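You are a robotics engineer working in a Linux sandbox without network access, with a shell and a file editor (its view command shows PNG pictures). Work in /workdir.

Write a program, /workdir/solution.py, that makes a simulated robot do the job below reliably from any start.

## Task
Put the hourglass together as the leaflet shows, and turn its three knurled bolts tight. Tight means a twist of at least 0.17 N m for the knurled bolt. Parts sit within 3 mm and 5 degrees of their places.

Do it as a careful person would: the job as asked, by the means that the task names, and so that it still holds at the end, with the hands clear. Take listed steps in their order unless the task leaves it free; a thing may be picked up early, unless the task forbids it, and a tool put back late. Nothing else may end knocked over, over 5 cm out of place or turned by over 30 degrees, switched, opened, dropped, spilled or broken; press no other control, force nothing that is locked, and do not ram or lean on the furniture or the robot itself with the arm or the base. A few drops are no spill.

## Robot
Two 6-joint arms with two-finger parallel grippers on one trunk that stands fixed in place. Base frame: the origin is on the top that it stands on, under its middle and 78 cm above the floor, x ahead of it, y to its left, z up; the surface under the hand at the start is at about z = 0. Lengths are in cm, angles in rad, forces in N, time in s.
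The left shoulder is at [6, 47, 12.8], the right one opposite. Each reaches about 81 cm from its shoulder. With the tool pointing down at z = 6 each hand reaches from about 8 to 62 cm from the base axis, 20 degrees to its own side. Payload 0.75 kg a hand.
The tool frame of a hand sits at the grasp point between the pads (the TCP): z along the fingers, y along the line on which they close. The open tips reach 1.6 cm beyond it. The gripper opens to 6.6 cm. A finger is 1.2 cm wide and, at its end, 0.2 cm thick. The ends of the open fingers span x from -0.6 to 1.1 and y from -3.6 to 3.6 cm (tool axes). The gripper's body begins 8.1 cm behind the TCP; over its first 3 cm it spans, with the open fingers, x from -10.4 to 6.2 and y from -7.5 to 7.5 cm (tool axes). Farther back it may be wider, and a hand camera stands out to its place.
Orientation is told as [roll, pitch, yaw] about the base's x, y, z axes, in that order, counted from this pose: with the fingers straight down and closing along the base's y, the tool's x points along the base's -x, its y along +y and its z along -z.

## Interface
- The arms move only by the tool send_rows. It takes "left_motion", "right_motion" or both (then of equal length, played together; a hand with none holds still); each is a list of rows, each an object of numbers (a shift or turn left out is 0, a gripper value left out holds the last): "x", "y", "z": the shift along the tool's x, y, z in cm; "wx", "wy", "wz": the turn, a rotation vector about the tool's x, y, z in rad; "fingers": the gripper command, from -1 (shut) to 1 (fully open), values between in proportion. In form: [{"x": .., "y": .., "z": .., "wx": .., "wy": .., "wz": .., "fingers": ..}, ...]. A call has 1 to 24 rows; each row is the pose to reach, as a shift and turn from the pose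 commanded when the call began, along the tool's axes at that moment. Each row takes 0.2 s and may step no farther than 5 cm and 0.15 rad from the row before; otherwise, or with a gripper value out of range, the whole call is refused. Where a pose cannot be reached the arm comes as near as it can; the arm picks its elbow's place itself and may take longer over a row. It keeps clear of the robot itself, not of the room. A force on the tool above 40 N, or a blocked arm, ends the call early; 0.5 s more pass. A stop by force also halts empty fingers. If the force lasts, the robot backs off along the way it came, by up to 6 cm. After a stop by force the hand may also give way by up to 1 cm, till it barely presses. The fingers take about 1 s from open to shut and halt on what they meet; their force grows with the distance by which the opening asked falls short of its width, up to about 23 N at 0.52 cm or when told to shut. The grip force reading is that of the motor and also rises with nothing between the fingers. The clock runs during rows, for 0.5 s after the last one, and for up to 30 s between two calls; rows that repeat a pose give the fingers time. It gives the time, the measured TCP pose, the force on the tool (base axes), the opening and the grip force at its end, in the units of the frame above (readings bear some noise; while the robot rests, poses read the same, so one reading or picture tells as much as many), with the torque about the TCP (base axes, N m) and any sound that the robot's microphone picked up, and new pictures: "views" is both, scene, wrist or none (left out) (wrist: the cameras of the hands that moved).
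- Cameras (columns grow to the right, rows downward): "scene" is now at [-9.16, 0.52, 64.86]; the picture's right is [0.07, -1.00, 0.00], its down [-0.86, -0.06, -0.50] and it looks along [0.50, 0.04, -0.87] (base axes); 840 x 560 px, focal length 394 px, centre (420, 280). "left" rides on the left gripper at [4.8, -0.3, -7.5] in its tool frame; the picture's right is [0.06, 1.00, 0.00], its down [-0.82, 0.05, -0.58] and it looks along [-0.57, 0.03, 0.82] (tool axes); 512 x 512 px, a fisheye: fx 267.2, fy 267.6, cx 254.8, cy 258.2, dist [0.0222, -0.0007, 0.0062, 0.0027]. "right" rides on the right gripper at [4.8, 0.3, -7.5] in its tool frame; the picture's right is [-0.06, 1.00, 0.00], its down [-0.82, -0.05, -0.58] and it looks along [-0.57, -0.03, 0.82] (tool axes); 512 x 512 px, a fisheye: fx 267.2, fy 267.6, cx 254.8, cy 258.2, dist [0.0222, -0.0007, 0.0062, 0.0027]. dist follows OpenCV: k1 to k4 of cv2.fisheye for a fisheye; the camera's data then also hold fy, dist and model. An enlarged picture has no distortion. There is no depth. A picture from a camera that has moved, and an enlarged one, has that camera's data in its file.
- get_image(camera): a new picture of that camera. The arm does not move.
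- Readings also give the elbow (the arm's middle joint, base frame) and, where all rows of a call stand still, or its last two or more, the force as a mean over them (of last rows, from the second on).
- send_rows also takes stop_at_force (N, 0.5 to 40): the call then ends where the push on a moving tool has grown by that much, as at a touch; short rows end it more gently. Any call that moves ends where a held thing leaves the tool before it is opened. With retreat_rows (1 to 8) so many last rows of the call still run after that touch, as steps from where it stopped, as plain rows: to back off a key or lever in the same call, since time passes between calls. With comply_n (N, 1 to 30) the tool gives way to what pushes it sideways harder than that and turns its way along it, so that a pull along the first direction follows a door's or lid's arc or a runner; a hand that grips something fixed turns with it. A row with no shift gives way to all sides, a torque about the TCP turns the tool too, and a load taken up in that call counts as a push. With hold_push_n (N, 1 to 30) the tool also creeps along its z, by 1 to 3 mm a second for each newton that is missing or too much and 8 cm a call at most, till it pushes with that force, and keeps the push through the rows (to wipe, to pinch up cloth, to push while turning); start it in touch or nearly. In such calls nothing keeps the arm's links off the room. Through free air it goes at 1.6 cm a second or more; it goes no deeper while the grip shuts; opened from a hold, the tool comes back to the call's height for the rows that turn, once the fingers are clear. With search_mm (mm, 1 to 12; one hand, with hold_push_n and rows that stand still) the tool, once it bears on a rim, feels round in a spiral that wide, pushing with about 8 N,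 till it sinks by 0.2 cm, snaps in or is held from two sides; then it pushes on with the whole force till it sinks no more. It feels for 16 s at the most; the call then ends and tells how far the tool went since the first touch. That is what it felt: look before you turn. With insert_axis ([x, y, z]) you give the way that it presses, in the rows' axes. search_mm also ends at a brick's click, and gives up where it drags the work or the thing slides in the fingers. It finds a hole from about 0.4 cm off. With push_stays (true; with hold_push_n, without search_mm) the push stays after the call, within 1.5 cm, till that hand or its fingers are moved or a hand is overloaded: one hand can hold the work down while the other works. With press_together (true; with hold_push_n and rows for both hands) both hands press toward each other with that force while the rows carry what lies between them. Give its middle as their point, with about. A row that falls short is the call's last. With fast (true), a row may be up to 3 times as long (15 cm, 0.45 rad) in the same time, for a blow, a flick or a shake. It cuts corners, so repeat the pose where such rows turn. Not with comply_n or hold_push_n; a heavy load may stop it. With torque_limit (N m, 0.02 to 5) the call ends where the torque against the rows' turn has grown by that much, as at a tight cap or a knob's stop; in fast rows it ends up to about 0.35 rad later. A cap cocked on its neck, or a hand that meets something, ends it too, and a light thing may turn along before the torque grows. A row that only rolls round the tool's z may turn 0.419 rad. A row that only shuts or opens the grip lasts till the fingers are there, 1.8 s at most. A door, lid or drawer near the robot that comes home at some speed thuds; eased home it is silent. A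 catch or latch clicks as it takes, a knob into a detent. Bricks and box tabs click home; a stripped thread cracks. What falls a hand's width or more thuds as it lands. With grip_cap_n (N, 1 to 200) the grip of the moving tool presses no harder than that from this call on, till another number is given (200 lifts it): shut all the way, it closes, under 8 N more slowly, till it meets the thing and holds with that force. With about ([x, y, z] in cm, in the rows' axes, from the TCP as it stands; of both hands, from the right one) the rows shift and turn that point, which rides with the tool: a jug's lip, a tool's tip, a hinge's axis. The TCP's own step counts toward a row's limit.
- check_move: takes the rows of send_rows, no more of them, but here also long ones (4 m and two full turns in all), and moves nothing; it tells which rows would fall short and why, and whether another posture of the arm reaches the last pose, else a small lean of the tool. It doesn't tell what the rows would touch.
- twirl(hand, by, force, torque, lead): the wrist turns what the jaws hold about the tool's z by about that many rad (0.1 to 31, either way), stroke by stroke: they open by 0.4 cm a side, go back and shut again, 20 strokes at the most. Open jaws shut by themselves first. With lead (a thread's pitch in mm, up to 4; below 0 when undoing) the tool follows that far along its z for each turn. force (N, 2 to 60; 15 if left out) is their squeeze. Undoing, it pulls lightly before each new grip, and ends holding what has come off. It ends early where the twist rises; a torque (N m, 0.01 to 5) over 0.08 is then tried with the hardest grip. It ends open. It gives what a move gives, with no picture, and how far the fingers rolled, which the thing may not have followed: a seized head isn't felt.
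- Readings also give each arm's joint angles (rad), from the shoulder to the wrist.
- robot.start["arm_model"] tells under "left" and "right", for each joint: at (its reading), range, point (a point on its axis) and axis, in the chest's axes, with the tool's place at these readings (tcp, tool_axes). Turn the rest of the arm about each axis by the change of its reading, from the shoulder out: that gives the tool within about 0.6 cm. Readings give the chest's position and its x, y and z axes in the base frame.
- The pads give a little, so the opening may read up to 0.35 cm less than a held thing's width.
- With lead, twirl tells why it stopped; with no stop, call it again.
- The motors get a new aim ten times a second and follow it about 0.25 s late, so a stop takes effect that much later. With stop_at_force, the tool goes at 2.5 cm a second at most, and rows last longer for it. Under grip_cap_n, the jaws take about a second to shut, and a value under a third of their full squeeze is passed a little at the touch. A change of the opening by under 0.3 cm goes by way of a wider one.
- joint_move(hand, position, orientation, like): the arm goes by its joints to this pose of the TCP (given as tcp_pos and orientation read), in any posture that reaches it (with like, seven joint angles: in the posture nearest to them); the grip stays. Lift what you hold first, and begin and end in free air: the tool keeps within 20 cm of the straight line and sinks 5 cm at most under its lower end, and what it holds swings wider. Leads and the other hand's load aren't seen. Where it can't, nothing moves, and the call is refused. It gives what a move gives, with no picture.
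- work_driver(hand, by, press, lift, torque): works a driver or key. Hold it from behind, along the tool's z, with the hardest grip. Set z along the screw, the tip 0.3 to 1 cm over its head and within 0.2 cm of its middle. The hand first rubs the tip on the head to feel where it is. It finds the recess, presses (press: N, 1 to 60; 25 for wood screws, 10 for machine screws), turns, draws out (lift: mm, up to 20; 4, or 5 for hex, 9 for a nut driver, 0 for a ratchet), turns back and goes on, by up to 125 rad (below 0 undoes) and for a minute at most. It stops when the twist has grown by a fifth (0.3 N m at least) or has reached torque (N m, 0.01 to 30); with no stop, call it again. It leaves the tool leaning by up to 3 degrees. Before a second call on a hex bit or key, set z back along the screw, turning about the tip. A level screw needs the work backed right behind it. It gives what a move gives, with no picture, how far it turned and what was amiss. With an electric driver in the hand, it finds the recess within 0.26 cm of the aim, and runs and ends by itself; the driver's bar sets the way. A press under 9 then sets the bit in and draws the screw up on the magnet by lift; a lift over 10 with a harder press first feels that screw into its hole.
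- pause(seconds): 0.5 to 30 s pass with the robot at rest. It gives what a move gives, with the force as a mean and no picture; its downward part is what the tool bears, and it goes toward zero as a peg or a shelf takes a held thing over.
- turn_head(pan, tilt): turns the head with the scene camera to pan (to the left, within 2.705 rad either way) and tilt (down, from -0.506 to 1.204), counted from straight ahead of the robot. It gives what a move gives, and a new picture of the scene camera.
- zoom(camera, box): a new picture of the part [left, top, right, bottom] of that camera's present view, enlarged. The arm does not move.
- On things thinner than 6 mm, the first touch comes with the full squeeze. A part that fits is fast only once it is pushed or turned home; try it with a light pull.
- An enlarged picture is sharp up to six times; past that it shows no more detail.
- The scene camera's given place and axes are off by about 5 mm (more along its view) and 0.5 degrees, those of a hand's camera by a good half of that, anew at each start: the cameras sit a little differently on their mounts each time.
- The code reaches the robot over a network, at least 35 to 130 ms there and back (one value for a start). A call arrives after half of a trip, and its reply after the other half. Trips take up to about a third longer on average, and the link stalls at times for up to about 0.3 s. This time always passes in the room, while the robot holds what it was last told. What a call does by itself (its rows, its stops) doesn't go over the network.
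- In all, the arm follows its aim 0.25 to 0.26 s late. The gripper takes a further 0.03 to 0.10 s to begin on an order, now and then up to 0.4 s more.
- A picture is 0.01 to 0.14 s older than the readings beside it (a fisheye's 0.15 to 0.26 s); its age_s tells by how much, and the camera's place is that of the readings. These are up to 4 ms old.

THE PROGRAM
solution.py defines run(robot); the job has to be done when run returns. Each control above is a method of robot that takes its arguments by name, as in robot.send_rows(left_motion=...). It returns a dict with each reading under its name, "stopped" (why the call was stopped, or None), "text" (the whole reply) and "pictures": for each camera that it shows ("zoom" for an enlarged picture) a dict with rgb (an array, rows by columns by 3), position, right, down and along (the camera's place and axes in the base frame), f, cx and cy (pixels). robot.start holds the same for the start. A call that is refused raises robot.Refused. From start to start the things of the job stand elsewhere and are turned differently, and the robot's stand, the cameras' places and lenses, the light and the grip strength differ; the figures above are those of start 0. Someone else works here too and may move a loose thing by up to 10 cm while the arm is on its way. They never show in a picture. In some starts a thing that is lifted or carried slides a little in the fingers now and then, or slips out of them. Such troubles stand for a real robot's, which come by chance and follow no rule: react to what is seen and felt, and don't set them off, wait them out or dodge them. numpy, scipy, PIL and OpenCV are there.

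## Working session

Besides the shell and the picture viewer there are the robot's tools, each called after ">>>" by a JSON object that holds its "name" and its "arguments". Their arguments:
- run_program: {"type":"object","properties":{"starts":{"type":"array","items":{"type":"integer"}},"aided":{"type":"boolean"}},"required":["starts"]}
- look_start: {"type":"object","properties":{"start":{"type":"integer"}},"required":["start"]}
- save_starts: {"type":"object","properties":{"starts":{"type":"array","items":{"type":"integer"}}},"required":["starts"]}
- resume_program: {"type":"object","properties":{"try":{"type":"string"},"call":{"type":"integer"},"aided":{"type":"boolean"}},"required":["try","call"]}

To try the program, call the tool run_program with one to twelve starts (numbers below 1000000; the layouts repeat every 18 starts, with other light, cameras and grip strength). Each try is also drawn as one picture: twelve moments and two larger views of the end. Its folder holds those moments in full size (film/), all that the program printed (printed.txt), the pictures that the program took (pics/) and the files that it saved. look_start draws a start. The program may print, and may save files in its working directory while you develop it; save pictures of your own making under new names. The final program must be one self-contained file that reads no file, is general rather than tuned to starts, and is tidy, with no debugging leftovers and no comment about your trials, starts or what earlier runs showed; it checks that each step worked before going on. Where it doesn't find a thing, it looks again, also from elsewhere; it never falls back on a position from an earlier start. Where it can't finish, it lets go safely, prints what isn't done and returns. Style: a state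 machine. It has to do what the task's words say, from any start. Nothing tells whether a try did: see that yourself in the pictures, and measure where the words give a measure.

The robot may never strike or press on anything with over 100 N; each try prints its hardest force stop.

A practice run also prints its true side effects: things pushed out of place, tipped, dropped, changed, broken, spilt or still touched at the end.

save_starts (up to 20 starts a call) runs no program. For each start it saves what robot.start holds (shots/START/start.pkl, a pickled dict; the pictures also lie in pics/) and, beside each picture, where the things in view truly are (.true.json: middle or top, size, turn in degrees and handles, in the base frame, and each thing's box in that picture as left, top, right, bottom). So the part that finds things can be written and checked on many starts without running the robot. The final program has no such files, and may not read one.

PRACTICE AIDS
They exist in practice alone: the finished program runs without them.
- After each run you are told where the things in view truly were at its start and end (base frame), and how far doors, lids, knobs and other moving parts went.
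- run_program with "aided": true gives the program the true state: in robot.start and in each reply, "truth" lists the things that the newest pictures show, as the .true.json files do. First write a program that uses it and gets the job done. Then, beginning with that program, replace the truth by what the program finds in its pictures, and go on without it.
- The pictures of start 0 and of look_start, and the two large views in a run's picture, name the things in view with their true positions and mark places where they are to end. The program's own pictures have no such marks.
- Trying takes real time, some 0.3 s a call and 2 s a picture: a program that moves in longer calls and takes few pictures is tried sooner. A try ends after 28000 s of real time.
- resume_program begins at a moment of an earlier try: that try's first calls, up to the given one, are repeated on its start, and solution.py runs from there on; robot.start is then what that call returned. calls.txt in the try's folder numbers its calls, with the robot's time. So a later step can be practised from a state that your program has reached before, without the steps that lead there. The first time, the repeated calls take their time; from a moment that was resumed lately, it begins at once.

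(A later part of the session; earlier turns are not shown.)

```bash
cd /workdir; cat src/f_world.py
```

```text
# ---------------------------------------------------------------------------- seeing and finding

class Link:
    """Passes calls to the robot and its readings to the arms."""

    def __init__(self, robot):
        self.robot, self.arms = robot, []

    def call(self, name, **arguments):
        try:
            reply = getattr(self.robot, name)(**arguments)
        except self.robot.Refused as refusal:
            raise Trouble(f"{name} was refused: {refusal}") from refusal
        if "left_tcp_pos" in reply:
            for arm in self.arms:
                arm.update(reply)
        return reply


# A picture with its camera and the readings of that camera's arm.
Shot = namedtuple("Shot", "view camera q")
SIGHT_ERROR = np.diag(np.array([0.012, 0.012, 0.02, 0.0012, 0.0012, 0.002]) ** 2)
LOOSE, SLIDING = (0.25, 0.25, 0.25, 0.05, 0.05, 0.03), (0.3, 0.3, 0, 0, 0, 0.05)


class World:
    """The arms, the cameras and the parts, with all that is believed about them."""

    def __init__(self, robot):
        self.link, self.belief, self.chance = Link(robot), Belief(), np.random.default_rng(0)
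        self.arms = self.link.arms = [Arm(self.link, self.belief, side, robot.start) for side in ("left", "right")]
        for arm in self.arms:
            arm.camera = HandCamera(self.belief, arm, robot.start["pictures"][arm.side])
        counts = [(BASE, 1), (PLATE, 1), (PILLAR, 3), (BOLT, 3), (GLASS, 1), (RING, 2)]
        self.parts = [Part(self.belief, f"{kind.name} {i + 1}", kind) for kind, count in counts for i in range(count)]
        self.base, self.scene, self.pan, self.clutter = self.parts[0], None, None, []

    def other(self, arm):
        return self.arms[arm is self.arms[0]]

    def turn_head(self, pan, tilt):
        if pan != self.pan:
            picture = self.link.call("turn_head", pan=pan, tilt=tilt)["pictures"]["scene"]
            self.scene, self.pan = SceneCamera(self.belief, picture), pan

    def shoot(self, camera, balls=None):
        """A new picture with the robot blanked out, enlarged on these balls if any are given."""
        back, whole, reach = inverse(camera.at()), camera.whole, 200.0
        if balls is None:
            picture = self.link.call("get_image", camera=camera.name)["pictures"][camera.name]
        else:
            C = apply(back, balls[:, :3])
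            U, distance = whole.project(C), np.linalg.norm(C, axis=1)
            pad = (whole.focal[0] * (balls[:, 3] + 0.7) / distance)[:, None]
            low, high, reach = (U - pad).min(0), (U + pad).max(0), distance.max() + 6
            half = whole.size * np.clip(((high - low) / whole.size).max(), 1 / 6, 0.6) / 2
            centre = np.clip((low + high) / 2, half, whole.size - half)
            box = [int(c) for c in (*(centre - half), *(centre + half))]
            picture = self.link.call("zoom", camera=camera.name, box=box)["pictures"]["zoom"]
        view = View(picture, camera.table_tone)
        for arm in self.arms:
            tool, own = back @ arm.at(), camera is arm.camera
            for side, (first, last) in itertools.product((-1, 1), ((0, 3), (2, 5), (4, 7))):
                if norm(tool[:3, 3]) < reach:
                    view.blank(apply(tool, finger_corners(arm.gap, side, first, last, 0.12 if own else 0.2)))
            for *middle, radius in [] if own else arm.balls()[2 * len(FINGER_BALLS):]:
                middle = apply(back, middle)
                if radius < norm(middle) < reach:
                    view.blank(middle + np.array(circle(1.1 * radius, 0, 12)) @ turn_onto(UP, middle).T)
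        return Shot(view, camera, None if camera is self.scene else camera.arm.q)

    def sight(self, shot, part):
        """A part in a picture, fitted from where it is believed to be; None if too little of it would show."""
        def relation(x):
            return inverse(shot.camera.at(x, shot.q)) @ part.at(x) @ pose(part.kind.middle)

        slopes = self.belief.slopes(relation, shot.camera.blocks() + part.blocks())
        back = inverse(shot.camera.at(q=shot.q))
        blockers = [(p.kind.screen, back @ p.at()) for p in self.parts
                    if p.known and p is not part and norm(p.middle() - part.middle()) < 22]
        sight = Sight(shot.view, part.kind, relation(None), slopes @ self.belief.cov @ slopes.T + SIGHT_ERROR, blockers)
        return None if sight.trace.count < 20 else (sight.solve(self.chance), relation, slopes)

    def study(self, shot, part, least=0.45):
        """Takes in what a picture shows of a part. True if it is there, False if not, None if it is hidden.

        A part that fits poorly may have been jolted, so it is looked for once more in a wider range.
        """
        found = self.sight(shot, part)
        if found is None:
            return None
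        if found[0].merit() < 0.7:
            firm = self.belief.cov.copy()
            self.belief.loosen(part.name, part.freedom)
            wider = self.sight(shot, part)
            if wider[0].merit() > max(found[0].merit() + 0.15, 0.55):
                found = wider
            else:
                self.belief.cov = firm
        sight, relation, slopes = found
        if sight.support < least or sight.surprise > 6 or sight.trace.count < 15:
            return False
        self.belief.absorb(relation, slopes, sight)
        return True

    def look(self, camera, parts, balls=None):
        shot = self.shoot(camera, balls)
        return [self.study(shot, part) for part in parts]

    def confirm(self, part, shots):
        """In how many of the nearest pictures a part shows, and in how many it is missing."""
        nearest = sorted(shots, key=lambda shot: norm(shot.camera.at(q=shot.q)[:3, 3] - part.middle()))
        before, verdicts = (self.belief.mean.copy(), self.belief.cov.copy()), []
        for shot in nearest:
            if len(verdicts) - verdicts.count(None) < 5:
                verdicts.append(self.study(shot, part))
        if verdicts.count(True) < verdicts.count(False):
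            self.belief.mean, self.belief.cov = before
        return verdicts.count(True), verdicts.count(False)

    def showing(self, shot, part, hidden):
        """How much of a part's material shows where it is believed to be; hidden if the robot covers it."""
        T = inverse(shot.camera.at(q=shot.q)) @ part.at()
        U = shot.view.project(apply(T, part.kind.stencil[:part.kind.inside]))[None]
        if not shot.view.shows(U).all():
            return hidden
        return float(part.kind.material(shot.view.tones(sample(shot.view.smooth, U))).mean())

    def sway(self, frame, amount):
        """Allows for a push on the frame's top, which shifts and twists the plate and leans the pillars."""
        for shift, turn in (((amount, 0, 0), 0), ((0, amount, 0), 0), ((0, 0, 0), amount / SEAT_RADIUS)):
            motion = {}
            for part in frame:
                T = part.at()
                moved = shift + turn * np.cross(UP, T[:3, 3] - self.base.at()[:3, 3])
                parts = (moved, turn * UP) if part.kind is PLATE else (0 * UP, np.cross(UP, moved) / 12.4)
                motion[part.name] = (np.array(parts) @ T[:3, :3]).ravel()
            self.belief.stir(motion)

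    def rate(self, kind, origins, R, shots):
        """How well the pictures agree with a part at each origin, turned by R."""
        total, weight = np.zeros(len(origins)), np.full(len(origins), 0.3)
        for shot, mask in shots:
            T, axes = shot.camera.at(q=shot.q), R.T[None]
            if kind.turned:
                side = unit(np.cross(R[:, 2], T[:3, 3] - origins - R @ kind.middle))
                axes = np.stack([side, np.cross(R[:, 2], side), 0 * side + R[:, 2]], 1)
            U = shot.view.project(apply(inverse(T), origins[:, None] + kind.stencil @ axes))
            shown = shot.view.shows(U)
            found = sample(mask, U) * shown
            inside, outside = (found[:, part].sum(1) / np.maximum(shown[:, part].sum(1), 1)
                               for part in (slice(kind.inside), slice(kind.inside, None)))
            share = shown.mean(1) ** 3 * (2 if shot.camera is self.scene else 1)
            total, weight = total + share * (inside - outside), weight + share
        return total / weight

    def find(self, kind, shots, stances):
        """Likely poses for a part of this kind, the best first. Stances are its poses over the origin."""
        masked = [(shot, shot.view.mask(kind.material)) for shot in shots]
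        grid = np.stack(np.meshgrid(np.arange(2, 58.0), np.arange(-36, 48.0), [0.0]), -1).reshape(-1, 3)
        fine = np.stack(np.meshgrid(*[np.linspace(-0.6, 0.6, 5)] * 2, [0.0]), -1).reshape(-1, 3)
        found = []
        for T in stances:
            origins = grid + T[:3, 3]
            near = origins[self.rate(kind, origins, T[:3, :3], masked[:3]) > 0.05]
            if len(near):
                near = near[np.argsort(-self.rate(kind, near, T[:3, :3], masked))[:30]]
                near = (near[:, None] + fine).reshape(-1, 3)
                found += zip(self.rate(kind, near, T[:3, :3], masked), (pose(p, T[:3, :3]) for p in near))
        return [T for score, T in sorted(found, key=lambda f: -f[0]) if score > 0.25]

    def has_room(self, kind, T):
        """Whether a part at T would be clear of the fixtures and of the parts that are known."""
        taken = np.vstack([FIXTURES] + [p.cylinders() for p in self.parts if p.known])
        return gaps(np.c_[apply(T, kind.balls[:, :3]), kind.balls[:, 3]], taken).min() > -0.4

    def locate(self, parts, shots):
        """Finds parts of one kind as they are laid out, or else as they may have fallen."""
        for fallen in (False, True)[any(part.fallen for part in parts):]:
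            missing, tried = [part for part in parts if not part.known], []
            for T in self.find(parts[0].kind, shots, stances(parts[0].kind, fallen)) if missing else []:
                middle = apply(T, parts[0].kind.middle)
                if (missing and len(tried) < len(parts) + 4 and all(norm(middle - other) > 2 for other in tried)
                        and self.has_room(parts[0].kind, T)):
                    tried.append(middle)
                    missing = missing[self.try_at(missing[0], T, shots, fallen):]

    def try_at(self, part, T, shots, fallen):
        """Puts a part at about T, and keeps it there if the pictures bear that out."""
        kind = part.kind
        if fallen:
            part.put(T, [0.6, 0.6, 0.6, 0.12, 0.12, 0.12], LOOSE, pivot=kind.middle)
        else:
            tilt = 0.02 if kind.level else 0.004
            part.put(T, [0.5, 0.5, 0.3 if kind is GLASS else 0.05, tilt, tilt, 0.01 if kind.turned else 0.1],
                     np.add(SLIDING, (0, 0, 0, tilt, tilt, 0)))
        shown, missed = self.confirm(part, shots)
        part.known = shown >= max(missed, 2 * fallen)
        part.fallen |= fallen and part.known
        return part.known

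    def find_base(self, whole):
        """Finds the base in the scene camera, turned so that its holes, or the pillars in them, show best."""
        base, before = self.base, heading(self.base.at()) if self.base.name in self.belief.slots else 0.0
        frame = [p for p in self.parts if p.known and p.parent is base and p.kind in (PILLAR, PLATE)]
        for T in self.find(BASE, [whole], stances(BASE))[:1]:
            base.put(T @ pose(R=rot_z(before)), [0.5, 0.5, 0.02, 0.002, 0.002, 0.1], SLIDING)
            close = self.shoot(self.scene, base.balls())
            self.study(close, base, least=0.3)
            T, turns = base.at(), np.linspace(-THIRD / 2, THIRD / 2, 120, False) * (3 if frame else 1)
            if frame:
                spots = np.vstack([apply(inverse(T) @ p.at(), p.kind.stencil[:p.kind.inside]) for p in frame])
                view, merit = whole.view, cv2.GaussianBlur(whole.view.mask(walnut), (0, 0), 2)
            else:
                spots = SEATS + 2.4 * UP
                view, merit = close.view, -tone(cv2.GaussianBlur(close.view.smooth, (0, 0), 5))[..., 0]
            U = view.project(apply(inverse(self.scene.at()) @ T, [spots @ rot_z(a).T for a in turns]))
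            best = turns[(sample(merit, U).mean(1) - 0.03 * np.abs(turns)).argmax()]
            base.put(T @ pose(R=rot_z(best)), [0.3, 0.3, 0.02, 0.002, 0.002, 0.04], SLIDING)
            if self.study(close, base):
                return True
        base.known = False
        return False

    def map_clutter(self, view):
        """Distances to whatever else stands on the table: low stands, and tall things at its edges."""
        grid = np.stack(np.meshgrid(np.arange(0, 80, 0.5), np.arange(-60, 60, 0.5), [0.0]), -1)[:, :, 0]
        U = view.project(apply(inverse(self.scene.at()), grid))
        tones, shown = view.tones(sample(view.smooth, U)), view.shows(U)
        pale = shown & (tones[..., 2] < -0.14) & (tones[..., 1] < -0.05) & (tones[..., 0] > -0.6)
        green = shown & (marble(tones) > 0.5)
        apart = np.linalg.norm(grid - self.base.at()[:3, 3], axis=-1) > 9.5
        for part in self.parts:
            if part.known and part.kind is GLASS:
                pale &= np.linalg.norm(grid - part.at()[:3, 3], axis=-1) > 3
        self.clutter = []
        for cells, height, pad in ((pale & apart, 4.0, 0.0), (green & apart, 13.0, 1.5),
                                   (pale & (grid[..., 0] > 54) & (np.abs(grid[..., 1]) < 25), 27.0, 0.0)):
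            cells = cv2.morphologyEx(cells.astype(np.uint8), cv2.MORPH_OPEN, np.ones((7, 7), np.uint8))
            self.clutter.append((np.minimum(cv2.distanceTransform(1 - cells, cv2.DIST_L2, 5) / 2 - pad, 50), height))

    def clutter_gap(self, balls):
        cells = np.clip((balls[:, :2] + (0, 60)) * 2, 0, (159, 239)).astype(int)
        return min([50.0] + [(np.hypot(np.maximum(distance[cells[:, 1], cells[:, 0]], 0),
                                       np.maximum(balls[:, 2] - height, 0)) - balls[:, 3]).min()
                             for distance, height in self.clutter])


# The camera post and the feet of the arms, as rows of middle, axis, radius and half length.
FIXTURES = np.array([(0, 0, 1.5, 0, 0, 1, 5.5, 1.5), (0, 0, 35, 0, 0, 1, 3, 35)] + [
    (6, y, z, 0, 0, 1, radius, z) for y in (-47, 47) for radius, z in ((11, 1.5), (7.5, 9))], float)


def gaps(balls, cylinders):
    """The gap between each ball and each cylinder; below zero where they overlap."""
    d = balls[:, None, :3] - cylinders[:, :3]
    along = (d * cylinders[:, 3:6]).sum(-1)
    out = np.sqrt(np.maximum((d * d).sum(-1) - along ** 2, 0)) - cylinders[:, 6]
    along = np.abs(along) - cylinders[:, 7]
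    return np.minimum(np.maximum(out, along), 0) + np.hypot(np.maximum(out, 0), np.maximum(along, 0)) - balls[:, 3:]


def ball_gap(a, b):
    return (np.linalg.norm(a[:, None, :3] - b[:, :3], axis=-1) - a[:, 3:] - b[:, 3]).min()


def stances(kind, fallen=False):
    """The poses over the origin in which a part is laid out, or may lie on the table, a stand or the base."""
    turns = [0] if kind is not PLATE else np.linspace(0, THIRD, 10, False)
    found = [pose(UP * level, rot_z(a)) for a in turns for level in [kind.level] + [0, 1.6, 2.5, 4] * fallen]
    if fallen and kind is not PLATE:
        radius, tilt = kind.hull[:, 2].max(), math.pi / 2 - 0.07 * (kind is BOLT)
        for a, level in itertools.product(np.linspace(0, 2 * math.pi, 32, False), (0, 1.6)):
            R = rot_z(a) @ rot_y(tilt)
            found.append(pose(UP * (level + (0.75 if kind is BOLT else radius)) - R @ kind.middle, R))
    return found
```

```bash
cd /workdir; cat src/g_plan.py; cat dev/hook.py dev/build.py
```

```text
# ---------------------------------------------------------------------------- planning moves

class Room:
    """What one arm has to keep clear of, as things stand now."""

    def __init__(self, world, arm, ignore=()):
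        self.world, self.arm = world, arm
        parts = [p for p in world.parts if p.known and p not in ignore and p is not arm.load]
        self.cylinders = np.vstack([FIXTURES] + [p.cylinders() for p in parts])
        self.partner, self.load = world.other(arm).balls(), None
        if arm.load is not None:
            balls = arm.load.balls()
            self.load = np.c_[apply(inverse(arm.at()), balls[:, :3]), balls[:, 3]]

    def parts_gap(self, q, gap=None):
        """The hand's least gap to the parts and the fixtures."""
        return gaps(self.arm.balls(q, gap), self.cylinders).min()

    def gap(self, q, gap=None):
        """The least gap of the arm and its load to anything at all."""
        balls = self.arm.balls(q, gap)
        if self.load is not None:
            balls = np.vstack([balls, np.c_[apply(self.arm.at(q=q), self.load[:, :3]), self.load[:, 3]]])
        return min(gaps(balls, self.cylinders).min(), (balls[:, 2] - balls[:, 3]).min(),
                   self.world.clutter_gap(balls), ball_gap(balls, self.partner) - 2.5)

    def route(self, goal, gap=None):
        """The shortest clear way to the readings goal. A load is carried as low as it can be."""
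        arm, gap = self.arm, max(self.arm.gap, gap or 0)
        point = TIP if self.load is None else (inverse(arm.at()) @ arm.load.at())[:3, 3]
        start, end = apply(arm.at(), point), apply(arm.at(q=goal), point)
        ends, across = (self.gap(arm.q, gap), self.gap(goal, gap)), unit(np.cross(end - start, UP))
        if ball_gap(arm.balls(goal, gap), self.partner) < 4:
            return None
        ways, low = [()], min(start[2], end[2])
        for rise, aside, inset in itertools.product((0, 2, 4, 7, 10, 13, 17, 21, 26), (0, -6, 6, -12, 12, -19, 19),
                                                    (0, 0.15, 0.35)):
            vias = [start + inset * (end - start), end + inset * (start - end)]
            ways.append([np.r_[via[:2], low + rise] + aside * across for via in vias])

        def cost(vias):
            corners = np.array([start, *vias, end])
            height = corners[:, 2].max() * (0 if self.load is None else 3)
            return np.linalg.norm(np.diff(corners, axis=0), axis=1).sum() + height

        for margin in (2.5, 1.2):
            for vias in sorted(ways, key=cost):
                if self.passes(vias, start, end, ends, margin):
                    path = arm.line(goal, vias, point)
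                    if path is not None and all(self.clears(q, gap, point, start, end, ends, margin) for q in path):
                        return path
        return None

    def passes(self, vias, start, end, ends, margin):
        """A quick test of the leading point alone."""
        corners = np.array([start, *vias, end])
        P = np.linspace(corners[:-1], corners[1:], 10).reshape(-1, 3)
        return (gaps(np.c_[P, 0 * P[:, 0]], self.cylinders).min(1) > self.needed(P, start, end, ends, margin)).all()

    def clears(self, q, gap, point, start, end, ends, margin):
        return self.gap(q, gap) > self.needed(apply(self.arm.at(q=q), point), start, end, ends, margin)

    @staticmethod
    def needed(P, start, end, ends, margin):
        """The gap to keep: the margin, or less close to a start or an end that is narrow itself."""
        near = [gap + 0.2 * np.linalg.norm(P - at, axis=-1) for gap, at in zip(ends, (start, end))]
        return np.minimum(np.minimum(*near), margin) - 0.3


def try_travel(world, arm, goal, gap=None):
    """Takes an arm to the readings goal if there is a clear way, and tells whether there was."""
    if arm.adrift and Room(world, arm).gap(arm.q) > 0.5:
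        arm.jump(arm.q)
    path = None if goal is None else Room(world, arm).route(goal, gap)
    if path is not None:
        arm.follow(path, gap)
    return path is not None


def travel(world, arm, goal, gap=None):
    """Takes an arm to the readings goal by a clear way; the other arm makes room if it has to."""
    partner = world.other(arm)
    if not (try_travel(world, arm, goal, gap)
            or (try_travel(world, partner, partner.home) and try_travel(world, arm, goal, gap))):
        raise Trouble(f"no clear way for the {arm.side} arm")


def withdraw(world, arm, distance):
    """Draws the open fingers up or back from what stands between them."""
    room, T, options = Room(world, arm), arm.at(), []
    for way, tilt, share in itertools.product((UP, unit(UP - T[:3, 2]), -T[:3, 2]), (0, 0.15, -0.15, 0.3), (1, 0.6)):
        goal = arm.joints_for(shifted(T @ pose(TIP, rot_y(-tilt)) @ pose(-TIP), way * distance * share))
        path = arm.line(goal, pace=0.9) if arm.leeway(goal) > 0.03 else None
        if path is not None:
            clear = np.array([room.gap(q) for q in path])
            options.append((np.minimum(clear, 2).mean() + 3 * min(clear.min(), 0.5) - abs(tilt) + share, path))
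    if not options:
        raise Trouble(f"the {arm.side} arm cannot draw back")
    arm.follow(max(options, key=lambda option: option[0])[1])


def go_home(world, arm):
    """Draws an arm out from among the parts, a load straight up, and takes it to its waiting place."""
    for _ in range(6 if arm.load is not None else 2):
        if Room(world, arm).gap(arm.q) < 1.2:
            if arm.load is None:
                withdraw(world, arm, 4)
            else:
                arm.glide(shifted(arm.at(), 3 * UP), (inverse(arm.at()) @ arm.load.at())[:3, 3], pace=0.6)
    if arm.adrift or np.abs(arm.q - arm.home).max() > 0.1:
        travel(world, arm, arm.home)


def bearing(arm, point):
    return math.atan2(point[1] - arm.shoulder[1], point[0] - arm.shoulder[0])


def facing(arm, point, turn, elevation, distance, roll=0.0):
    """Readings at which the hand's camera looks past the fingertips at a point, turned from its bearing."""
    R = tool_axes(bearing(arm, point) + turn, math.pi / 2 - elevation - 0.25) @ rot_z(roll)
    eye = point - distance * R @ rot_y(-0.25)[:, 2]
    return arm.joints_for(pose(eye - R @ arm.camera.mount[:3, 3], R))


def vantages(world, arm, points, worker):
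    """Readings from which an arm sees these points well, from another side than the worker; the best first."""
    room, middle = Room(world, arm), points.mean(0)
    theirs = unit((worker.camera.at()[:3, 3] - middle) * (1, 1, 0))
    blocking = np.vstack([FIXTURES] + [p.cylinders() for p in world.parts[1:] if p.known and p is not worker.load])
    hand, options = worker.balls(), []
    for view in itertools.product(np.linspace(-1.5, 1.5, 13), (0.2, 0.35, 0.5, 0.7, 0.9), (21, 26, 32)):
        q = facing(arm, middle, *view)
        if arm.leeway(q) < 0.1:
            continue
        eye = arm.camera.at(q=q)[:3, 3]
        rays = np.linspace(points + 2.6 * unit(eye - points), eye, 14).reshape(-1, 3)
        rays = np.c_[rays, 0 * rays[:, 0]]
        free = min(gaps(rays, blocking).min(), ball_gap(rays, hand), world.clutter_gap(rays) + 0.5)
        cost = (3 * (unit(eye - middle) @ theirs) ** 2 + view[1] + view[2] / 15 + 2 * max(1 - free, 0)
                + 0.5 * np.abs(q - arm.q).max())
        options.append((cost, q))
    for _, q in sorted(options, key=lambda option: option[0]):
        if room.gap(q, 6.6) > 3 and ball_gap(arm.balls(q, 6.6), hand) > 7:
            yield q


def post_watcher(world, worker, points):
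    """Sends the other arm to watch these points, if there is a place and a way for it."""
    arm = world.other(worker)
    return any(try_travel(world, arm, q, 6.6) for q in itertools.islice(vantages(world, arm, points, worker), 4))


def grasps(part):
    """Poses of the tool that hold a part, in the part's frame, with their pitch. A lying part is held askew."""
    kind, tilt = part.kind, lean(part.at())
    pitches = kind.grip.pitches * (tilt < 0.9) + (0.75, 0.95, 1.15) * (tilt > 0.2)
    turns = [(a, 0) for a in np.linspace(0, 2 * math.pi, 24, False)] if kind.turned else \
        list(itertools.product((0, THIRD, -THIRD), (0, math.pi)))
    for pitch, (about_part, about_grip) in itertools.product(pitches, turns):
        s = math.sin(pitch)
        hold = pose(kind.grip.point + UP * 0.5 * s, tool_axes(about_grip, pitch)) @ pose(UP * 0.7 * s * s - TIP)
        yield pitch, pose(R=rot_z(about_part)) @ hold


def hover_over(part, grasp):
    """How far the tool must rise from this grasp to be well above the part."""
    balls = part.balls()
    return (balls[:, 2] + balls[:, 3]).max() - apply(part.at() @ grasp, TIP)[2] + 2.5


def awkwardness(room, T, rises, gap, least=0.1):
    """How poor the tool pose T is, with these rises above it; infinite if it will not do at all."""
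    arm = room.arm
    path = [arm.joints_for(shifted(T, UP * rise)) for rise in rises]
    leeway = min(arm.leeway(q) for q in path)
    if leeway < 0.5 * least + 0.04:
        return math.inf
    balls = arm.balls(path[0], gap)
    clear = min(room.parts_gap(q, gap) for q in path)
    if clear < least or (balls[:, 2] - balls[:, 3]).min() < -0.1:
        return math.inf
    body = gaps(balls[-len(BODY_BALLS) - 6:], room.cylinders).min()
    return (3 * max(1.5 - clear, 0) + max(3 - body, 0) + max(1.5 - room.world.clutter_gap(balls), 0)
            + 10 * max(0.2 - leeway, 0) + 0.25 * abs(path[0][5]) + 0.5 * abs(path[0][3]) + 2 * max(0.6 - path[0][4], 0)
            + 3 * max(1.45 - path[-1][2], 0) + 10 * max(path[0][2] - 2.45, 0))


def best_spin(room, kind, goal, grasp, rises, least=0.1, whim=0):
    """The cost and the tool pose of the best way to hold a part at its goal; whim varies the choice."""
    poses = [goal @ pose(R=rot_z(a)) @ grasp for a in np.linspace(0, 2 * math.pi, 24 if kind.turned else 3, False)]
    return min(((awkwardness(room, T, rises, kind.grip.width + 1.2, least) + whim * room.world.chance.random(), T)
                for T in poses), key=lambda option: option[0])


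def plan_grasp(world, parts, goal, rises, whim):
    """The part, the arm and the grasp with which one of these parts is best taken to its goal."""
    best, kind = (math.inf, None), parts[0].kind
    for arm in world.arms:
        placing = {}
        for part in parts:
            room, bias = Room(world, arm, [part]), 1.5 * whim * world.chance.random()
            for pitch, grasp in grasps(part):
                hover = max(hover_over(part, grasp), kind.grip.rise)
                cost = awkwardness(room, part.at() @ grasp, (0, hover), kind.grip.opening)
                cost += bias + whim * world.chance.random()
                if cost < best[0]:
                    key = pitch if kind.turned else grasp.tobytes()
                    if key not in placing:
                        placing[key] = best_spin(room, kind, goal, grasp, rises, -0.05)[0]
                    cost += placing[key] + 0.02 * norm(part.middle() - goal[:3, 3])
                    best = min(best, (cost, (part, arm, grasp)), key=lambda option: option[0])
    if best[1] is None:
        raise Trouble(f"no way to take the {kind.name} to its place")
    return best[1]


def plan_rest(world, arm):
    """The tool pose that sets the held part on a free spot of the table; a slender part is laid on its side."""
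    room, part, options = Room(world, arm), arm.load, []
    kind, grasp = part.kind, inverse(part.at()) @ arm.at()
    spin = rot_z(-math.atan2(grasp[1, 2], grasp[0, 2]))
    poses = stances(kind, fallen=True)[5::4] if kind.level else [pose(R=rot_z(a)) for a in np.linspace(0, 6, 12)]
    for x, y in itertools.product(range(14, 46, 5), range(-28, 32, 5)):
        for stance in poses:
            T = shifted(stance @ pose(R=spin), (x, y, 0))
            balls = np.c_[apply(T, kind.balls[:, :3]), kind.balls[:, 3]]
            if min(gaps(balls, room.cylinders).min(), world.clutter_gap(balls)) > 3:
                options.append((awkwardness(room, T @ grasp, (0, 3), kind.grip.opening), T @ grasp))
    cost, T = min(options, key=lambda option: option[0], default=(math.inf, None))
    if cost == math.inf:
        raise Trouble(f"no free spot for the {kind.name}")
    return T


def over_head(arm, bolt, rise, pitch):
    head = apply(bolt.at(), HEAD_GRIP)
    return pose(head + rise * UP, tool_axes(bearing(arm, head), pitch))


def plan_turning(world, bolt):
    """The arm and the tool's pitch for turning a bolt from above; the tool leans only if it must."""
    options = []
    for arm, pitch in itertools.product(world.arms, (0, 0.025, 0.05, 0.08, 0.12)):
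        leeway = min(arm.leeway(arm.joints_for(over_head(arm, bolt, *stop))) for stop in (HEAD_HOVER, (0.3, pitch)))
        if leeway > 0.03:
            options.append((40 * pitch - leeway, arm, pitch))
    if not options:
        raise Trouble("no way to turn the bolt")
    return min(options, key=lambda option: option[0])[1:]


# ======================= dev hooks (not part of the final program) =======================
import os, pickle, sys, time, traceback, types, json
np.set_printoptions(precision=3, suppress=True, linewidth=190)
DEV = types.SimpleNamespace(calls=0, clock=0, n=0, job=None, cpu=time.process_time(), reply=None, view=None, sights=[])
os.makedirs("ov", exist_ok=True); os.makedirs("ck", exist_ok=True)
LOG = open("log.txt", "w", buffering=1)
def log(*a): print(f"[{DEV.calls} {DEV.clock:.0f}s]", *a, file=LOG)
_print = print
def print(*a, **k):
    _print(*a, **k)
    if not k: _print(f"[{DEV.calls}] PRINT", *a, file=LOG)
DEV.places = {}
def newpos(link):
    for t in DEV.truth if isinstance(DEV.truth, list) else DEV.truth.get("things", []):
        if "centre" not in t: continue
        c = np.array(t["centre"], float); known = DEV.places.setdefault(t["name"], [])
        held = any(a.load is not None and a.load.kind.name.split()[-1] in t["name"] and norm(a.load.middle() - c) < 3 for a in link.arms)
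        if not held and all(norm(c - k) > 0.8 for k in known):
            known.append(c)
            if DEV.calls > 30: log("  NEWPOS", t["name"], c, "yaw", t.get("yaw"), "tilt", t.get("tilt"))
_call = Link.call
def call(self, name, **kw):
    r = _call(self, name, **kw); DEV.calls += 1; DEV.clock = r.get("clock", DEV.clock); DEV.reply = r
    if "truth" in r: DEV.truth = r["truth"]; newpos(self)
    if r.get("sound") or "thud" in r["text"] or "crack" in r["text"] or r.get("stopped") or "out of reach" in r["text"] or "search_mm" in kw or "hold_push_n" in kw or "torque_limit" in kw:
        log("  CALL", name, {k: v for k, v in kw.items() if "motion" not in k}, "->", r.get("stopped"), "|", " ".join(l for l in r["text"].split("\n") if not l.startswith(("left_", "right_", "chest", "head", "clock"))))
    return r
Link.call = call
_follow = Arm.follow
def follow(self, path, *a, **k):
    q0 = self.q
    try: return _follow(self, path, *a, **k)
    finally:
        T = self.at()
        log(f"  move {self.side[0]} n={len(path)} tip", apply(T, TIP).round(2), "err", (apply(T, TIP) - apply(self.at(q=path[-1]), TIP)).round(2), "dq", ((self.q - path[-1]) * 1e3).round(0), "F", self.force, "gap", self.gap, self.squeeze)
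Arm.follow = follow
_inch = Arm.inch
def inch(self, T, point, *a, **k):
    p0 = apply(self.at(), point); q0, a0 = self.q, self.aim
    try: return _inch(self, T, point, *a, **k)
    finally:
        p = apply(self.at(), point); j = DEV.job
        log(f"  inch {self.side[0]} want", (apply(T, point) - p0).round(2), "got", (p - p0).round(2), "daim", ((self.aim - a0) * 1e3).round(0), "dq", ((self.q - q0) * 1e3).round(0), "F", self.force[2], *(("off %.3f h %.2f" % (norm(j.miss()[:2, 3]), j.height()),) if self.load is not None and j else ()))
Arm.inch = inch
_fingers = Arm.fingers
def fingers(self, gap, **k):
    a = apply(self.at(), TIP); r = _fingers(self, gap, **k); log(f"  fingers {self.side[0]} {gap:.2f} -> {self.gap} f {self.squeeze} shift", (apply(self.at(), TIP) - a).round(2)); return r
Arm.fingers = fingers
_solve = Sight.solve
def solve(self, chance):
    d = self.doubt(); s = _solve(self, chance); s.dbt = d; DEV.sights.append(s); return s
Sight.solve = solve
_study = World.study
_absorb = Belief.absorb
def absorb(self, relation, slopes, sight): DEV.taken = sight; return _absorb(self, relation, slopes, sight)
Belief.absorb = absorb
def study(self, shot, part, *a, **k):
    view, camera = shot.view, shot.camera
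    DEV.sights = []; DEV.taken = None; r = _study(self, shot, part, *a, **k); s = DEV.taken or (DEV.sights[0] if DEV.sights else None)
    note = "" if len(DEV.sights) < 2 else ("JOLT from %.2f" if s is DEV.sights[1] else "(wide %.2f)") % DEV.sights[s is DEV.sights[0]].support
    if view is not DEV.view:
        DEV.view = view; DEV.im = (255 * (view.rgb / 255.) ** (1 / 1.4)).astype(np.uint8); DEV.im[view.clear == 0, 2] += 40; DEV.name = f"ov/{DEV.calls:04d}_{camera.name}.jpg"; DEV.name = DEV.name if not os.path.exists(DEV.name) else DEV.name[:-4] + f"_{len(os.listdir('ov'))}.jpg"
    if s is None: log(f"  see {camera.name[0]} {part.name}: hidden"); return r
    t = s.traced()
    if t.count:
        t.scan(4); tg, tr = t.match(np.zeros(t.count), 1.5); fin = 1.3 * max(1, .0012 * view.focal[0])
        for u, x, y in zip(t.start, tg, tr):
            cv2.circle(DEV.im, tuple(int(c) for c in np.round(u * 16)), 12, (255, 0, 0) if not r else (0, 255, 0) if y > .4 and abs(x) < fin else (255, 0, 255), -1, cv2.LINE_AA, 4)
    cv2.imwrite(DEV.name, DEV.im[..., ::-1], [1, 90])
    log(f"  see {camera.name[0]} {part.name}: {r} n {t.count} sup {s.support:.2f} sur {s.surprise:.1f} dbt {s.dbt:.1f} off", s.offset[:3].round(2), s.offset[3:].round(3), note)
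    return r
World.study = study
if hasattr(Job, "watch"):
    _watch = Job.watch
    def watch(self, *a, **k):
        r = _watch(self, *a, **k); m = self.miss(); R = self.goal()[:3, :3]
        log("  MISS", (R @ m[:3, 3]).round(3), "lean", (R @ m[:3, 2])[:2].round(3), "yaw %.3f" % wrap(heading(m), THIRD) if not self.part.kind.turned else "", r); return r
    Job.watch = watch
def truth_line(w):
    if not hasattr(DEV, "truth"): return
    w.link.call("get_image", camera="scene")
    out = []
    for t in DEV.truth if isinstance(DEV.truth, list) else DEV.truth.get("things", []):
        if "base" in t["name"] or ("bolt" in t["name"] and "block" not in t["name"]): out.append(f"{t['name'][-4:]} {t['centre']} {t['yaw']} t{t['tilt']}")
    log("  TRUTH", "; ".join(out))
_roll = Arm.roll
def roll(self, angle):
    try: return _roll(self, angle)
    finally: log(f"  roll {angle:.2f} lag", ((self.aim - self.q) * 1e3).round(0), "T", self.torque, "F", self.force, "gap", self.gap, DEV.reply.get("sound", "") or "")
Arm.roll = roll
_wring = Arm.wring
def wring(self, angle, point):
    try: return _wring(self, angle, point)
    finally: log(f"  wring T {self.torque[2]:.2f} lag", ((self.aim - self.q) * 1e3).round(0), "F", self.force, "gap", self.gap)
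Arm.wring = wring
_centre_on_head = Job.centre_on_head
def centre_on_head(self, point):
    _centre_on_head(self, point); log("  HEAD in tool", apply(inverse(self.arm.at()) @ self.part.at(), HEAD_GRIP).round(2), "z %.2f" % self.miss()[2, 3], "base", self.world.base.at()[:2, 3].round(2), "%.1f" % math.degrees(heading(self.world.base.at())))
Job.centre_on_head = centre_on_head
KINDS = {k.name: k for k in (BASE, RING, GLASS, PILLAR, PLATE, BOLT)}
class Pk(pickle.Pickler):
    def persistent_id(self, o):
        if isinstance(o, Kind): return ("kind", o.name)
        if o is DEV.robot: return ("robot", 0)
        if isinstance(o, (type, types.FunctionType)) and globals().get(o.__name__) is o and o.__module__ == Job.__module__: return ("global", o.__name__)
class Un(pickle.Unpickler):
    def persistent_load(self, p): return KINDS[p[1]] if p[0] == "kind" else DEV.robot if p[0] == "robot" else globals()[p[1]]
import copyreg
def _mk(cls, d):
    o = cls.__new__(cls); o.__dict__.update(d); return o
def _view_state(self): return {k: v for k, v in self.__dict__.items() if k not in ("smooth",)}
def _view_set(self, d): self.__dict__.update(d); self.smooth = cv2.GaussianBlur(self.rgb.astype(np.float32), (0, 0), 0.8)
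View.__getstate__, View.__setstate__ = _view_state, _view_set
def wrap_state(name):
    f = getattr(Job, name)
    def g(self):
        DEV.job = self
        if self.state == name and not getattr(DEV, "inside", 0):
            log(f"STATE {name} step {self.index} cpu {time.process_time() - DEV.cpu:.0f}", getattr(self.arm, "side", ""), getattr(self.part, "name", ""))
            if name in ("survey", "choose", "carry", "align", "release", "recover", "grip", "choose_bolt", "inspect"):
                with open(f"ck/{DEV.calls:04d}_{name}.pkl", "wb") as o: Pk(o).dump((self, DEV.calls))
        try: r = f(self)
        except Trouble as e: log("TROUBLE", e); raise
        if name == "tighten": log("  TWISTS", np.round(self.twists, 2), "drag %.3f" % np.median(self.drags), "turned %.1f" % self.turned[self.index])
        if name in ("tighten", "reach_head") or (name == "spin" and r == "tighten"): truth_line(self.world)
        if name == "survey":
            for p in self.world.parts: log("  part", p.name, p.middle().round(1) if p.known else None)
        if name == "choose" and r == "approach":
            T = self.part.at() @ self.grasp; log("  grasp", self.arm.side, self.part.name, "tool z", T[:3, 2].round(2), "q", self.arm.joints_for(T).round(2))
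        return r
    setattr(Job, name, g)
import re as _re, inspect as _ins
for _n in STATE_NAMES: 
    if hasattr(Job, _n): wrap_state(_n)
_run = run
def run(robot):
    DEV.robot = robot
    try:
        if RESUME:
            with open(RESUME, "rb") as f: job, DEV.calls = Un(f).load()
            for arm in job.world.arms: arm.read(robot.start)
            if "experiment" in globals(): experiment(job)
            else: job.run()
        else: _run(robot)
    except Exception:
        _print(traceback.format_exc()[-400:]); log(traceback.format_exc())
    _print("calls", DEV.calls, "cpu %.0f" % (time.process_time() - DEV.cpu), "MB", __import__("resource").getrusage(0).ru_maxrss // 1024)
"""build.py final | dev [checkpoint [experiment.py]]"""
import glob,sys,re,os
src=''.join(open(f).read() for f in sorted(glob.glob('/workdir/src/*.py'))).rstrip()+'\n'
if sys.argv[1]=='dev':
    job=open('/workdir/src/h_job.py').read()
    names=sorted(set(re.findall(r'"([a-z_]+)"',job))&set(re.findall(r'def (\w+)\(self\)',job)))
    ck=os.path.abspath(glob.glob(sys.argv[2])[0]) if len(sys.argv)>2 and sys.argv[2]!='-' else None
    src+=f'\nSTATE_NAMES = {names!r}\nRESUME = {ck!r}\n'+open('/workdir/dev/hook.py').read()
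    if len(sys.argv)>3: src+=open(sys.argv[3]).read()
    print(ck)
compile(src,'solution.py','exec'); open('/workdir/solution.py','w').write(src)
```

```bash
cd /workdir; cat src/c_fit.py; cat dev/t_tight.py dev/t_survey.py dev/ov.py; ls runs
```

```text
# ---------------------------------------------------------------------------- pictures and materials

CONTRAST = np.array([[1 / 3, 1, 0], [1 / 3, -1, 0.8], [1 / 3, 0, -0.8]], np.float32)
TONES = np.array([[1 / 3, 1, 0], [1 / 3, -1, 1], [1 / 3, 0, -1]], np.float32)


def tone(rgb):
    """Brightness, redness and yellowness on a logarithmic scale."""
    return np.log(rgb + np.float32(10)) @ TONES


# How much a tone, taken relative to the table's, looks like a material.

def marble(t):
    return ramp(t[..., 1], -0.2, -0.36)


def walnut(t):
    return ramp(t[..., 1], 0.07, 0.17) * ramp(t[..., 0], -0.3, -0.6) * ramp(t[..., 2], 0.8, 0.55)


def cork(t):
    return ramp(t[..., 0], -0.5, -0.85) * ramp(t[..., 1], -0.2, -0.07) * ramp(t[..., 2], 0.65, 0.45)


def brass(t):
    return ramp(t[..., 2] - 0.7 * np.abs(t[..., 1]), 0.2, 0.5)


def sand(t):
    return ramp(t[..., 2] - t[..., 1], -0.28, -0.5)


class View:
    """One picture with its lens. Points are given in the camera's own frame."""

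    def __init__(self, picture, table_tone=0.0):
        self.rgb, self.table_tone = picture["rgb"], table_tone
        self.given = pose(picture["position"], Rotation.from_matrix(
            np.array([picture["right"], picture["down"], picture["along"]]).T).as_matrix())
        self.focal = np.array([picture["f"], picture.get("fy", picture["f"])], float)
        self.centre = np.array([picture["cx"], picture["cy"]], float) - 0.5
        self.dist = picture.get("dist")
        self.size = np.array(self.rgb.shape[1::-1])
        self.smooth = cv2.GaussianBlur(self.rgb.astype(np.float32), (0, 0), 0.8)
        self.clear = np.zeros(self.rgb.shape[:2], np.uint8)
        self.clear[3:-3, 3:-3] = 1
        if self.dist is not None:
            self.clear &= cv2.circle(0 * self.clear, tuple(int(c) for c in self.centre), 282, 1, -1)

    def bend(self, theta):
        square, (k1, k2, k3, k4) = theta * theta, self.dist
        return theta * (1 + square * (k1 + square * (k2 + square * (k3 + square * k4))))

    def project(self, C):
        if self.dist is None:
            return self.centre + self.focal * C[..., :2] / np.maximum(C[..., 2:], 1e-3)
        r = np.maximum(np.hypot(C[..., :1], C[..., 1:2]), 1e-9)
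        return self.centre + self.focal * C[..., :2] / r * self.bend(np.arctan2(r, C[..., 2:]))

    def blank(self, C):
        """Takes the convex body with these corners out of the picture."""
        C = C[C[:, 2] > 0.3]
        if len(C) > 2:
            outline = cv2.convexHull(np.clip(self.project(C), -9000, 9000).astype(np.int32))
            cv2.fillConvexPoly(self.clear, outline, 0)

    def shows(self, U):
        at = np.clip(U, 0, self.size - 1).astype(int)
        return self.clear[at[..., 1], at[..., 0]] > 0

    def tones(self, rgb):
        return tone(rgb) - self.table_tone

    def mask(self, material):
        return material(self.tones(self.smooth)).astype(np.float32)


def sample(image, U):
    U = U.astype(np.float32)
    return cv2.remap(image, U[..., 0], U[..., 1], cv2.INTER_LINEAR, borderMode=cv2.BORDER_REPLICATE)


def edge_score(inner, outer, sort, material):
    """How much a change from the inner to the outer tone looks like this sort of edge of the material."""
    change = outer - inner
    size = np.linalg.norm(change * np.float32([1, 2.5, 2]), axis=-1)
    size = np.where(sort == HOLE, np.maximum(-1.5 * change[..., 0], 0.5 * size), size)
    size = np.where(sort == CLEAR, 2 * size, size)
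    inside, outside = material(inner), material(outer)
    suits = np.where(sort == OUTLINE, (0.2 + 0.8 * inside) * (1 - 0.5 * outside), 0.2 + 0.6 * inside)
    return np.tanh(np.maximum(size - 0.04, 0) / 0.4) * np.where(sort == CLEAR, 0.7, suits)


# ---------------------------------------------------------------------------- outline fitting

class Trace:
    """The edges of one body that show in one picture, and where the picture has edges near them."""

    def __init__(self, view, kind, T, hidden):
        self.view, self.material = view, kind.material
        eye = inverse(T)[:3, 3]
        rows = kind.shape.edges(eye)
        C = apply(T, rows[:, :3])
        seen = view.shows(view.project(C)) & (C[:, 2] > 1)
        seen &= ~kind.shape.hides(rows[:, :3] + 0.02 * unit(rows[:, 6:9]), eye) & ~hidden(C)
        rows, C = rows[seen], C[seen]
        self.points, self.sort, self.start, self.count = rows[:, :3], rows[:, 9], view.project(C), len(rows)
        self.along = unit(view.project(C + 0.01 * rows[:, 3:6] @ T[:3, :3].T) - self.start)
        normal = np.c_[self.along[:, 1], -self.along[:, 0]]
        outward = view.project(C + 0.01 * rows[:, 6:9] @ T[:3, :3].T) - self.start
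        self.normal = normal * np.where((normal * outward).sum(1) < 0, -1, 1)[:, None]

    def scan(self, reach):
        span = int(reach) + 5
        steps = np.arange(-span, span + 1.0)
        line = self.start[:, None] + steps[None, :, None] * self.normal[:, None]
        colours = sum(sample(self.view.smooth, line + s * self.along[:, None]) for s in (-1.2, 0, 1.2)) / 3
        size = np.linalg.norm((colours[:, 2:] - colours[:, :-2]) @ CONTRAST, axis=-1)
        left, mid, right = size[:, 1:-3], size[:, 2:-2], size[:, 3:-1]
        tones = self.view.tones(colours)
        score = edge_score(tones[:, 1:-5], tones[:, 5:-1], self.sort[:, None], self.material)
        self.peak = np.where((mid > left) & (mid >= right) & self.view.shows(line[:, 3:-3]), score, 0)
        nudge = 0.5 * (right - left) / np.maximum(2 * mid - left - right, 1e-6)
        self.offset = steps[3:-3] + np.clip(nudge, -0.5, 0.5)

    def moved(self, T):
        """How far each edge point lies along its normal when the body is at T."""
        return ((self.view.project(apply(T, self.points)) - self.start) * self.normal).sum(1)

    def match(self, at, width):
        """The likeliest picture edge for each point, and the trust in it."""
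        score = self.peak * np.exp(-0.5 * ((self.offset - at[:, None]) / width) ** 2)
        best = score.argmax(1)[:, None]
        top = np.take_along_axis(score, best, 1)[:, 0]
        return np.take_along_axis(self.offset, best, 1)[:, 0], top / (top + 0.25)


class Sight:
    """One part in one picture: expected at a pose in the camera's frame, within a covariance.

    Its offset from that pose is a shift and a turn about the part's middle.
    """

    def __init__(self, view, kind, expected, spread, blockers):
        self.view, self.kind, self.expected, self.spread = view, kind, expected, spread
        self.blockers = [(shape, inverse(T)) for shape, T in blockers]
        self.offset, self.settled, self.support, self.surprise = np.zeros(6), spread, 0.0, 0.0
        self.trace = self.traced()

    def place(self, offset):
        return self.expected @ twist(offset) @ pose(-self.kind.middle)

    def hidden(self, C):
        hidden = np.zeros(len(C), bool)
        for shape, back in self.blockers:
            hidden |= shape.hides(apply(back, C), back[:3, 3])
        return hidden

    def traced(self):
        trace = Trace(self.view, self.kind, self.place(self.offset), self.hidden)
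        trace.slopes = np.array([trace.moved(self.place(self.offset + d)) * 1e3 for d in 1e-3 * np.eye(6)]).T
        return trace

    def doubt(self):
        """How many pixels the edges may lie from where they are expected."""
        return math.sqrt(((self.trace.slopes @ self.spread) * self.trace.slopes).sum(1).mean())

    def search(self, chance):
        """Draws poses, ever closer to those in which the outline encloses the part's material."""
        trace = self.trace
        use = np.flatnonzero(trace.sort == OUTLINE if (trace.sort == OUTLINE).sum() > 30 else trace.sort <= CREASE)
        if len(use) < 8:
            return
        use = use[::len(use) // 70 + 1]
        root, mask = np.linalg.cholesky(self.spread), self.view.mask(self.kind.material)
        points, normal, pixels = trace.points[use] - self.kind.middle, trace.normal[use], trace.slopes[use] @ root
        mean, scatter = np.zeros(6), 1.4 * np.eye(6)
        for _ in range(6):
            blur = float(np.clip(0.2 * norm(pixels @ scatter) / math.sqrt(len(use)), 1.2, 12))
            Z = mean + chance.standard_normal((600, 6)) @ scatter.T
            D = Z @ root.T
            P = points @ Rotation.from_rotvec(D[:, 3:]).as_matrix().transpose(0, 2, 1) + D[:, None, :3]
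            U, soft = self.view.project(apply(self.expected, P)), cv2.GaussianBlur(mask, (0, 0), blur)
            contrast = sample(soft, U - 1.3 * blur * normal) - sample(soft, U + 1.3 * blur * normal)
            best = Z[np.argsort(0.002 * (Z ** 2).sum(1) - contrast.mean(1))[:25]]
            mean = best[:8].mean(0)
            scatter = np.linalg.cholesky(np.cov(best.T) + 0.1 * scatter @ scatter.T)
        self.offset = root @ mean

    def refine(self, widest):
        """Lays the part's edges on the picture's edges, looking for them ever closer by."""
        prior, finest = np.linalg.inv(self.spread), max(1.0, 0.0012 * self.view.focal[0])
        for width in np.geomspace(max(widest, 1.5 * finest), finest, 5):
            trace = self.trace = self.traced()
            if not trace.count:
                return
            trace.scan(2.5 * width)
            step = np.zeros(6)
            for shrink in (1, 0.7, 0.5):
                at = trace.slopes @ step
                target, trust = trace.match(at, width)
                scale = max(0.6 * width * shrink, 0.5 * finest)
                weight = trust / (1 + ((target - at) / scale) ** 2) / (2 * scale) ** 2
                self.settled = np.linalg.inv(prior + trace.slopes.T @ (trace.slopes * weight[:, None]))
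                pull = trace.slopes.T @ (weight * (target - at)) - prior @ (self.offset + step)
                step = step + self.settled @ pull
            self.offset = self.offset + step
        self.support = float(np.mean((trust > 0.4) & (np.abs(target - at) < 1.3 * finest)))
        self.surprise = math.sqrt(self.offset @ prior @ self.offset)

    def solve(self, chance):
        """Fits from the expected pose and, if that is in doubt, from the best pose of a search too."""
        doubt, focal = self.doubt(), self.view.focal[0]
        self.refine(min(1.5 * doubt, 0.012 * focal))
        if doubt > 0.004 * focal and (self.support < 0.8 or doubt > 0.015 * focal):
            rival = copy.copy(self)
            rival.offset, rival.support = np.zeros(6), 0.0
            rival.trace = rival.traced()
            rival.search(chance)
            rival.refine(min(doubt, 0.008 * focal))
            if rival.merit() > self.merit():
                return rival
        return self

    def merit(self):
        return self.support * min(self.trace.count, 60) / 60 - 0.003 * self.surprise ** 2


import re,sys,glob,numpy as np
def parse(l):
    o=[(n,np.array(c.split(','),float),float(y)) for n,c,y in re.findall(r'(base|bolt) \[(.*?)\] (\S+) t',l)]
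    b=[x for x in o if x[0]=='base']
    if not b: return None
    b=b[0]; out={}
    for n,c,y in o:
        if n=='bolt':
            a=np.degrees(np.arctan2(*(c-b[1])[1::-1]))-b[2]; out[int(round(a/120))%3]=((y-b[2])%360,c[2])
    return b,out
for d in sys.argv[1:]:
    L=open(d+'/log.txt').read().split('\n'); first=None; tw=[]; prev=None; seq=[]
    for l in L:
        if 'TRUTH' in l:
            p=parse(l)
            if not p: continue
            if first is None: first=p
            if prev:
                ch=[k for k in p[1] if k in prev[1] and abs((p[1][k][0]-prev[1][k][0]+180)%360-180)>2.5]
                seq.append('{base %.0f %s}'%((p[0][2]-prev[0][2]+180)%360-180,' '.join('b%d:%.0f'%(k,(first[1][k][0]-p[1][k][0])%360) for k in ch if k in first[1])))
            prev=p
        m=re.search(r'wring T (\S+)',l)
        if m: seq.append('w'+m[1])
        m=re.search(r'roll (0.[1-3]\d) .* T \[.* (\S+?) *\] F',l)
        if m and float(m[2])>0.075: seq.append('r'+m[2])
        if 'STATE reach_head' in l: seq.append('\n   ')
    print(d,' '.join(seq))
"""offline: run survey on survey checkpoints; usage: t_survey.py ck..."""
import sys,glob,os,re,time,json
os.makedirs('/tmp/w',exist_ok=True)
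files=[os.path.abspath(f) for f in sys.argv[1:]]
src=''.join(open(f).read() for f in sorted(glob.glob('/workdir/src/*.py')))
src+='\nSTATE_NAMES=[]\nRESUME=None\n'+open('/workdir/dev/hook.py').read()
os.chdir('/tmp/w'); exec(src)
class R: 
    class Refused(Exception): pass
DEV.robot=R()
_confirm=World.confirm
def confirm(self,part,shots):
    r=_confirm(self,part,shots); V.append((part.name,part.middle().round(1),r)); return r
World.confirm=confirm
for f in files:
    job,n=Un(open(f,'rb')).load(); V=[]; t=time.process_time(); job.survey()
    _print(f[-40:], 'cpu %.1f'%(time.process_time()-t))
    _print('   '+'; '.join(f"{a[:6]}{a[-1]} {b} {c[0]}/{c[1]}" for a,b,c in V), 'unknown:',[p.name for p in job.world.parts if not p.known])
import sys,glob; sys.path.insert(0,'/workdir/dev'); from mont import mont
d=glob.glob(f'/workdir/runs/{sys.argv[1]}')[0]
fs=[(glob.glob(f'{d}/ov/{int(a):04d}*.jpg')+glob.glob(f'{d}/pics/{int(a):03d}*.png'))[0] if a.isdigit() else glob.glob(f'{d}/pics/{int(a[1:]):03d}*.png')[0] for a in sys.argv[3:]]
mont(fs,int(sys.argv[2]),h=512)
002_start0
003_start0
004_start0
005_start0
005_start1
005_start3
005_start8
006_start0
007_start0
007_start8
008_start0
008_start8
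009_start0
009_start3
009_start5
009_start8
010_start0
011_start0
012_start0
013_start0
014_start0
015_start0
016_start0
017_start0
018_start0
019_start0
020_start0
021_start0
021_start11
021_start5
022_start1
022_start2
022_start3
022_start5
022_start7
023_start1
023_start10
023_start12
023_start13
023_start3
023_start4
023_start6
023_start8
023_start9
```

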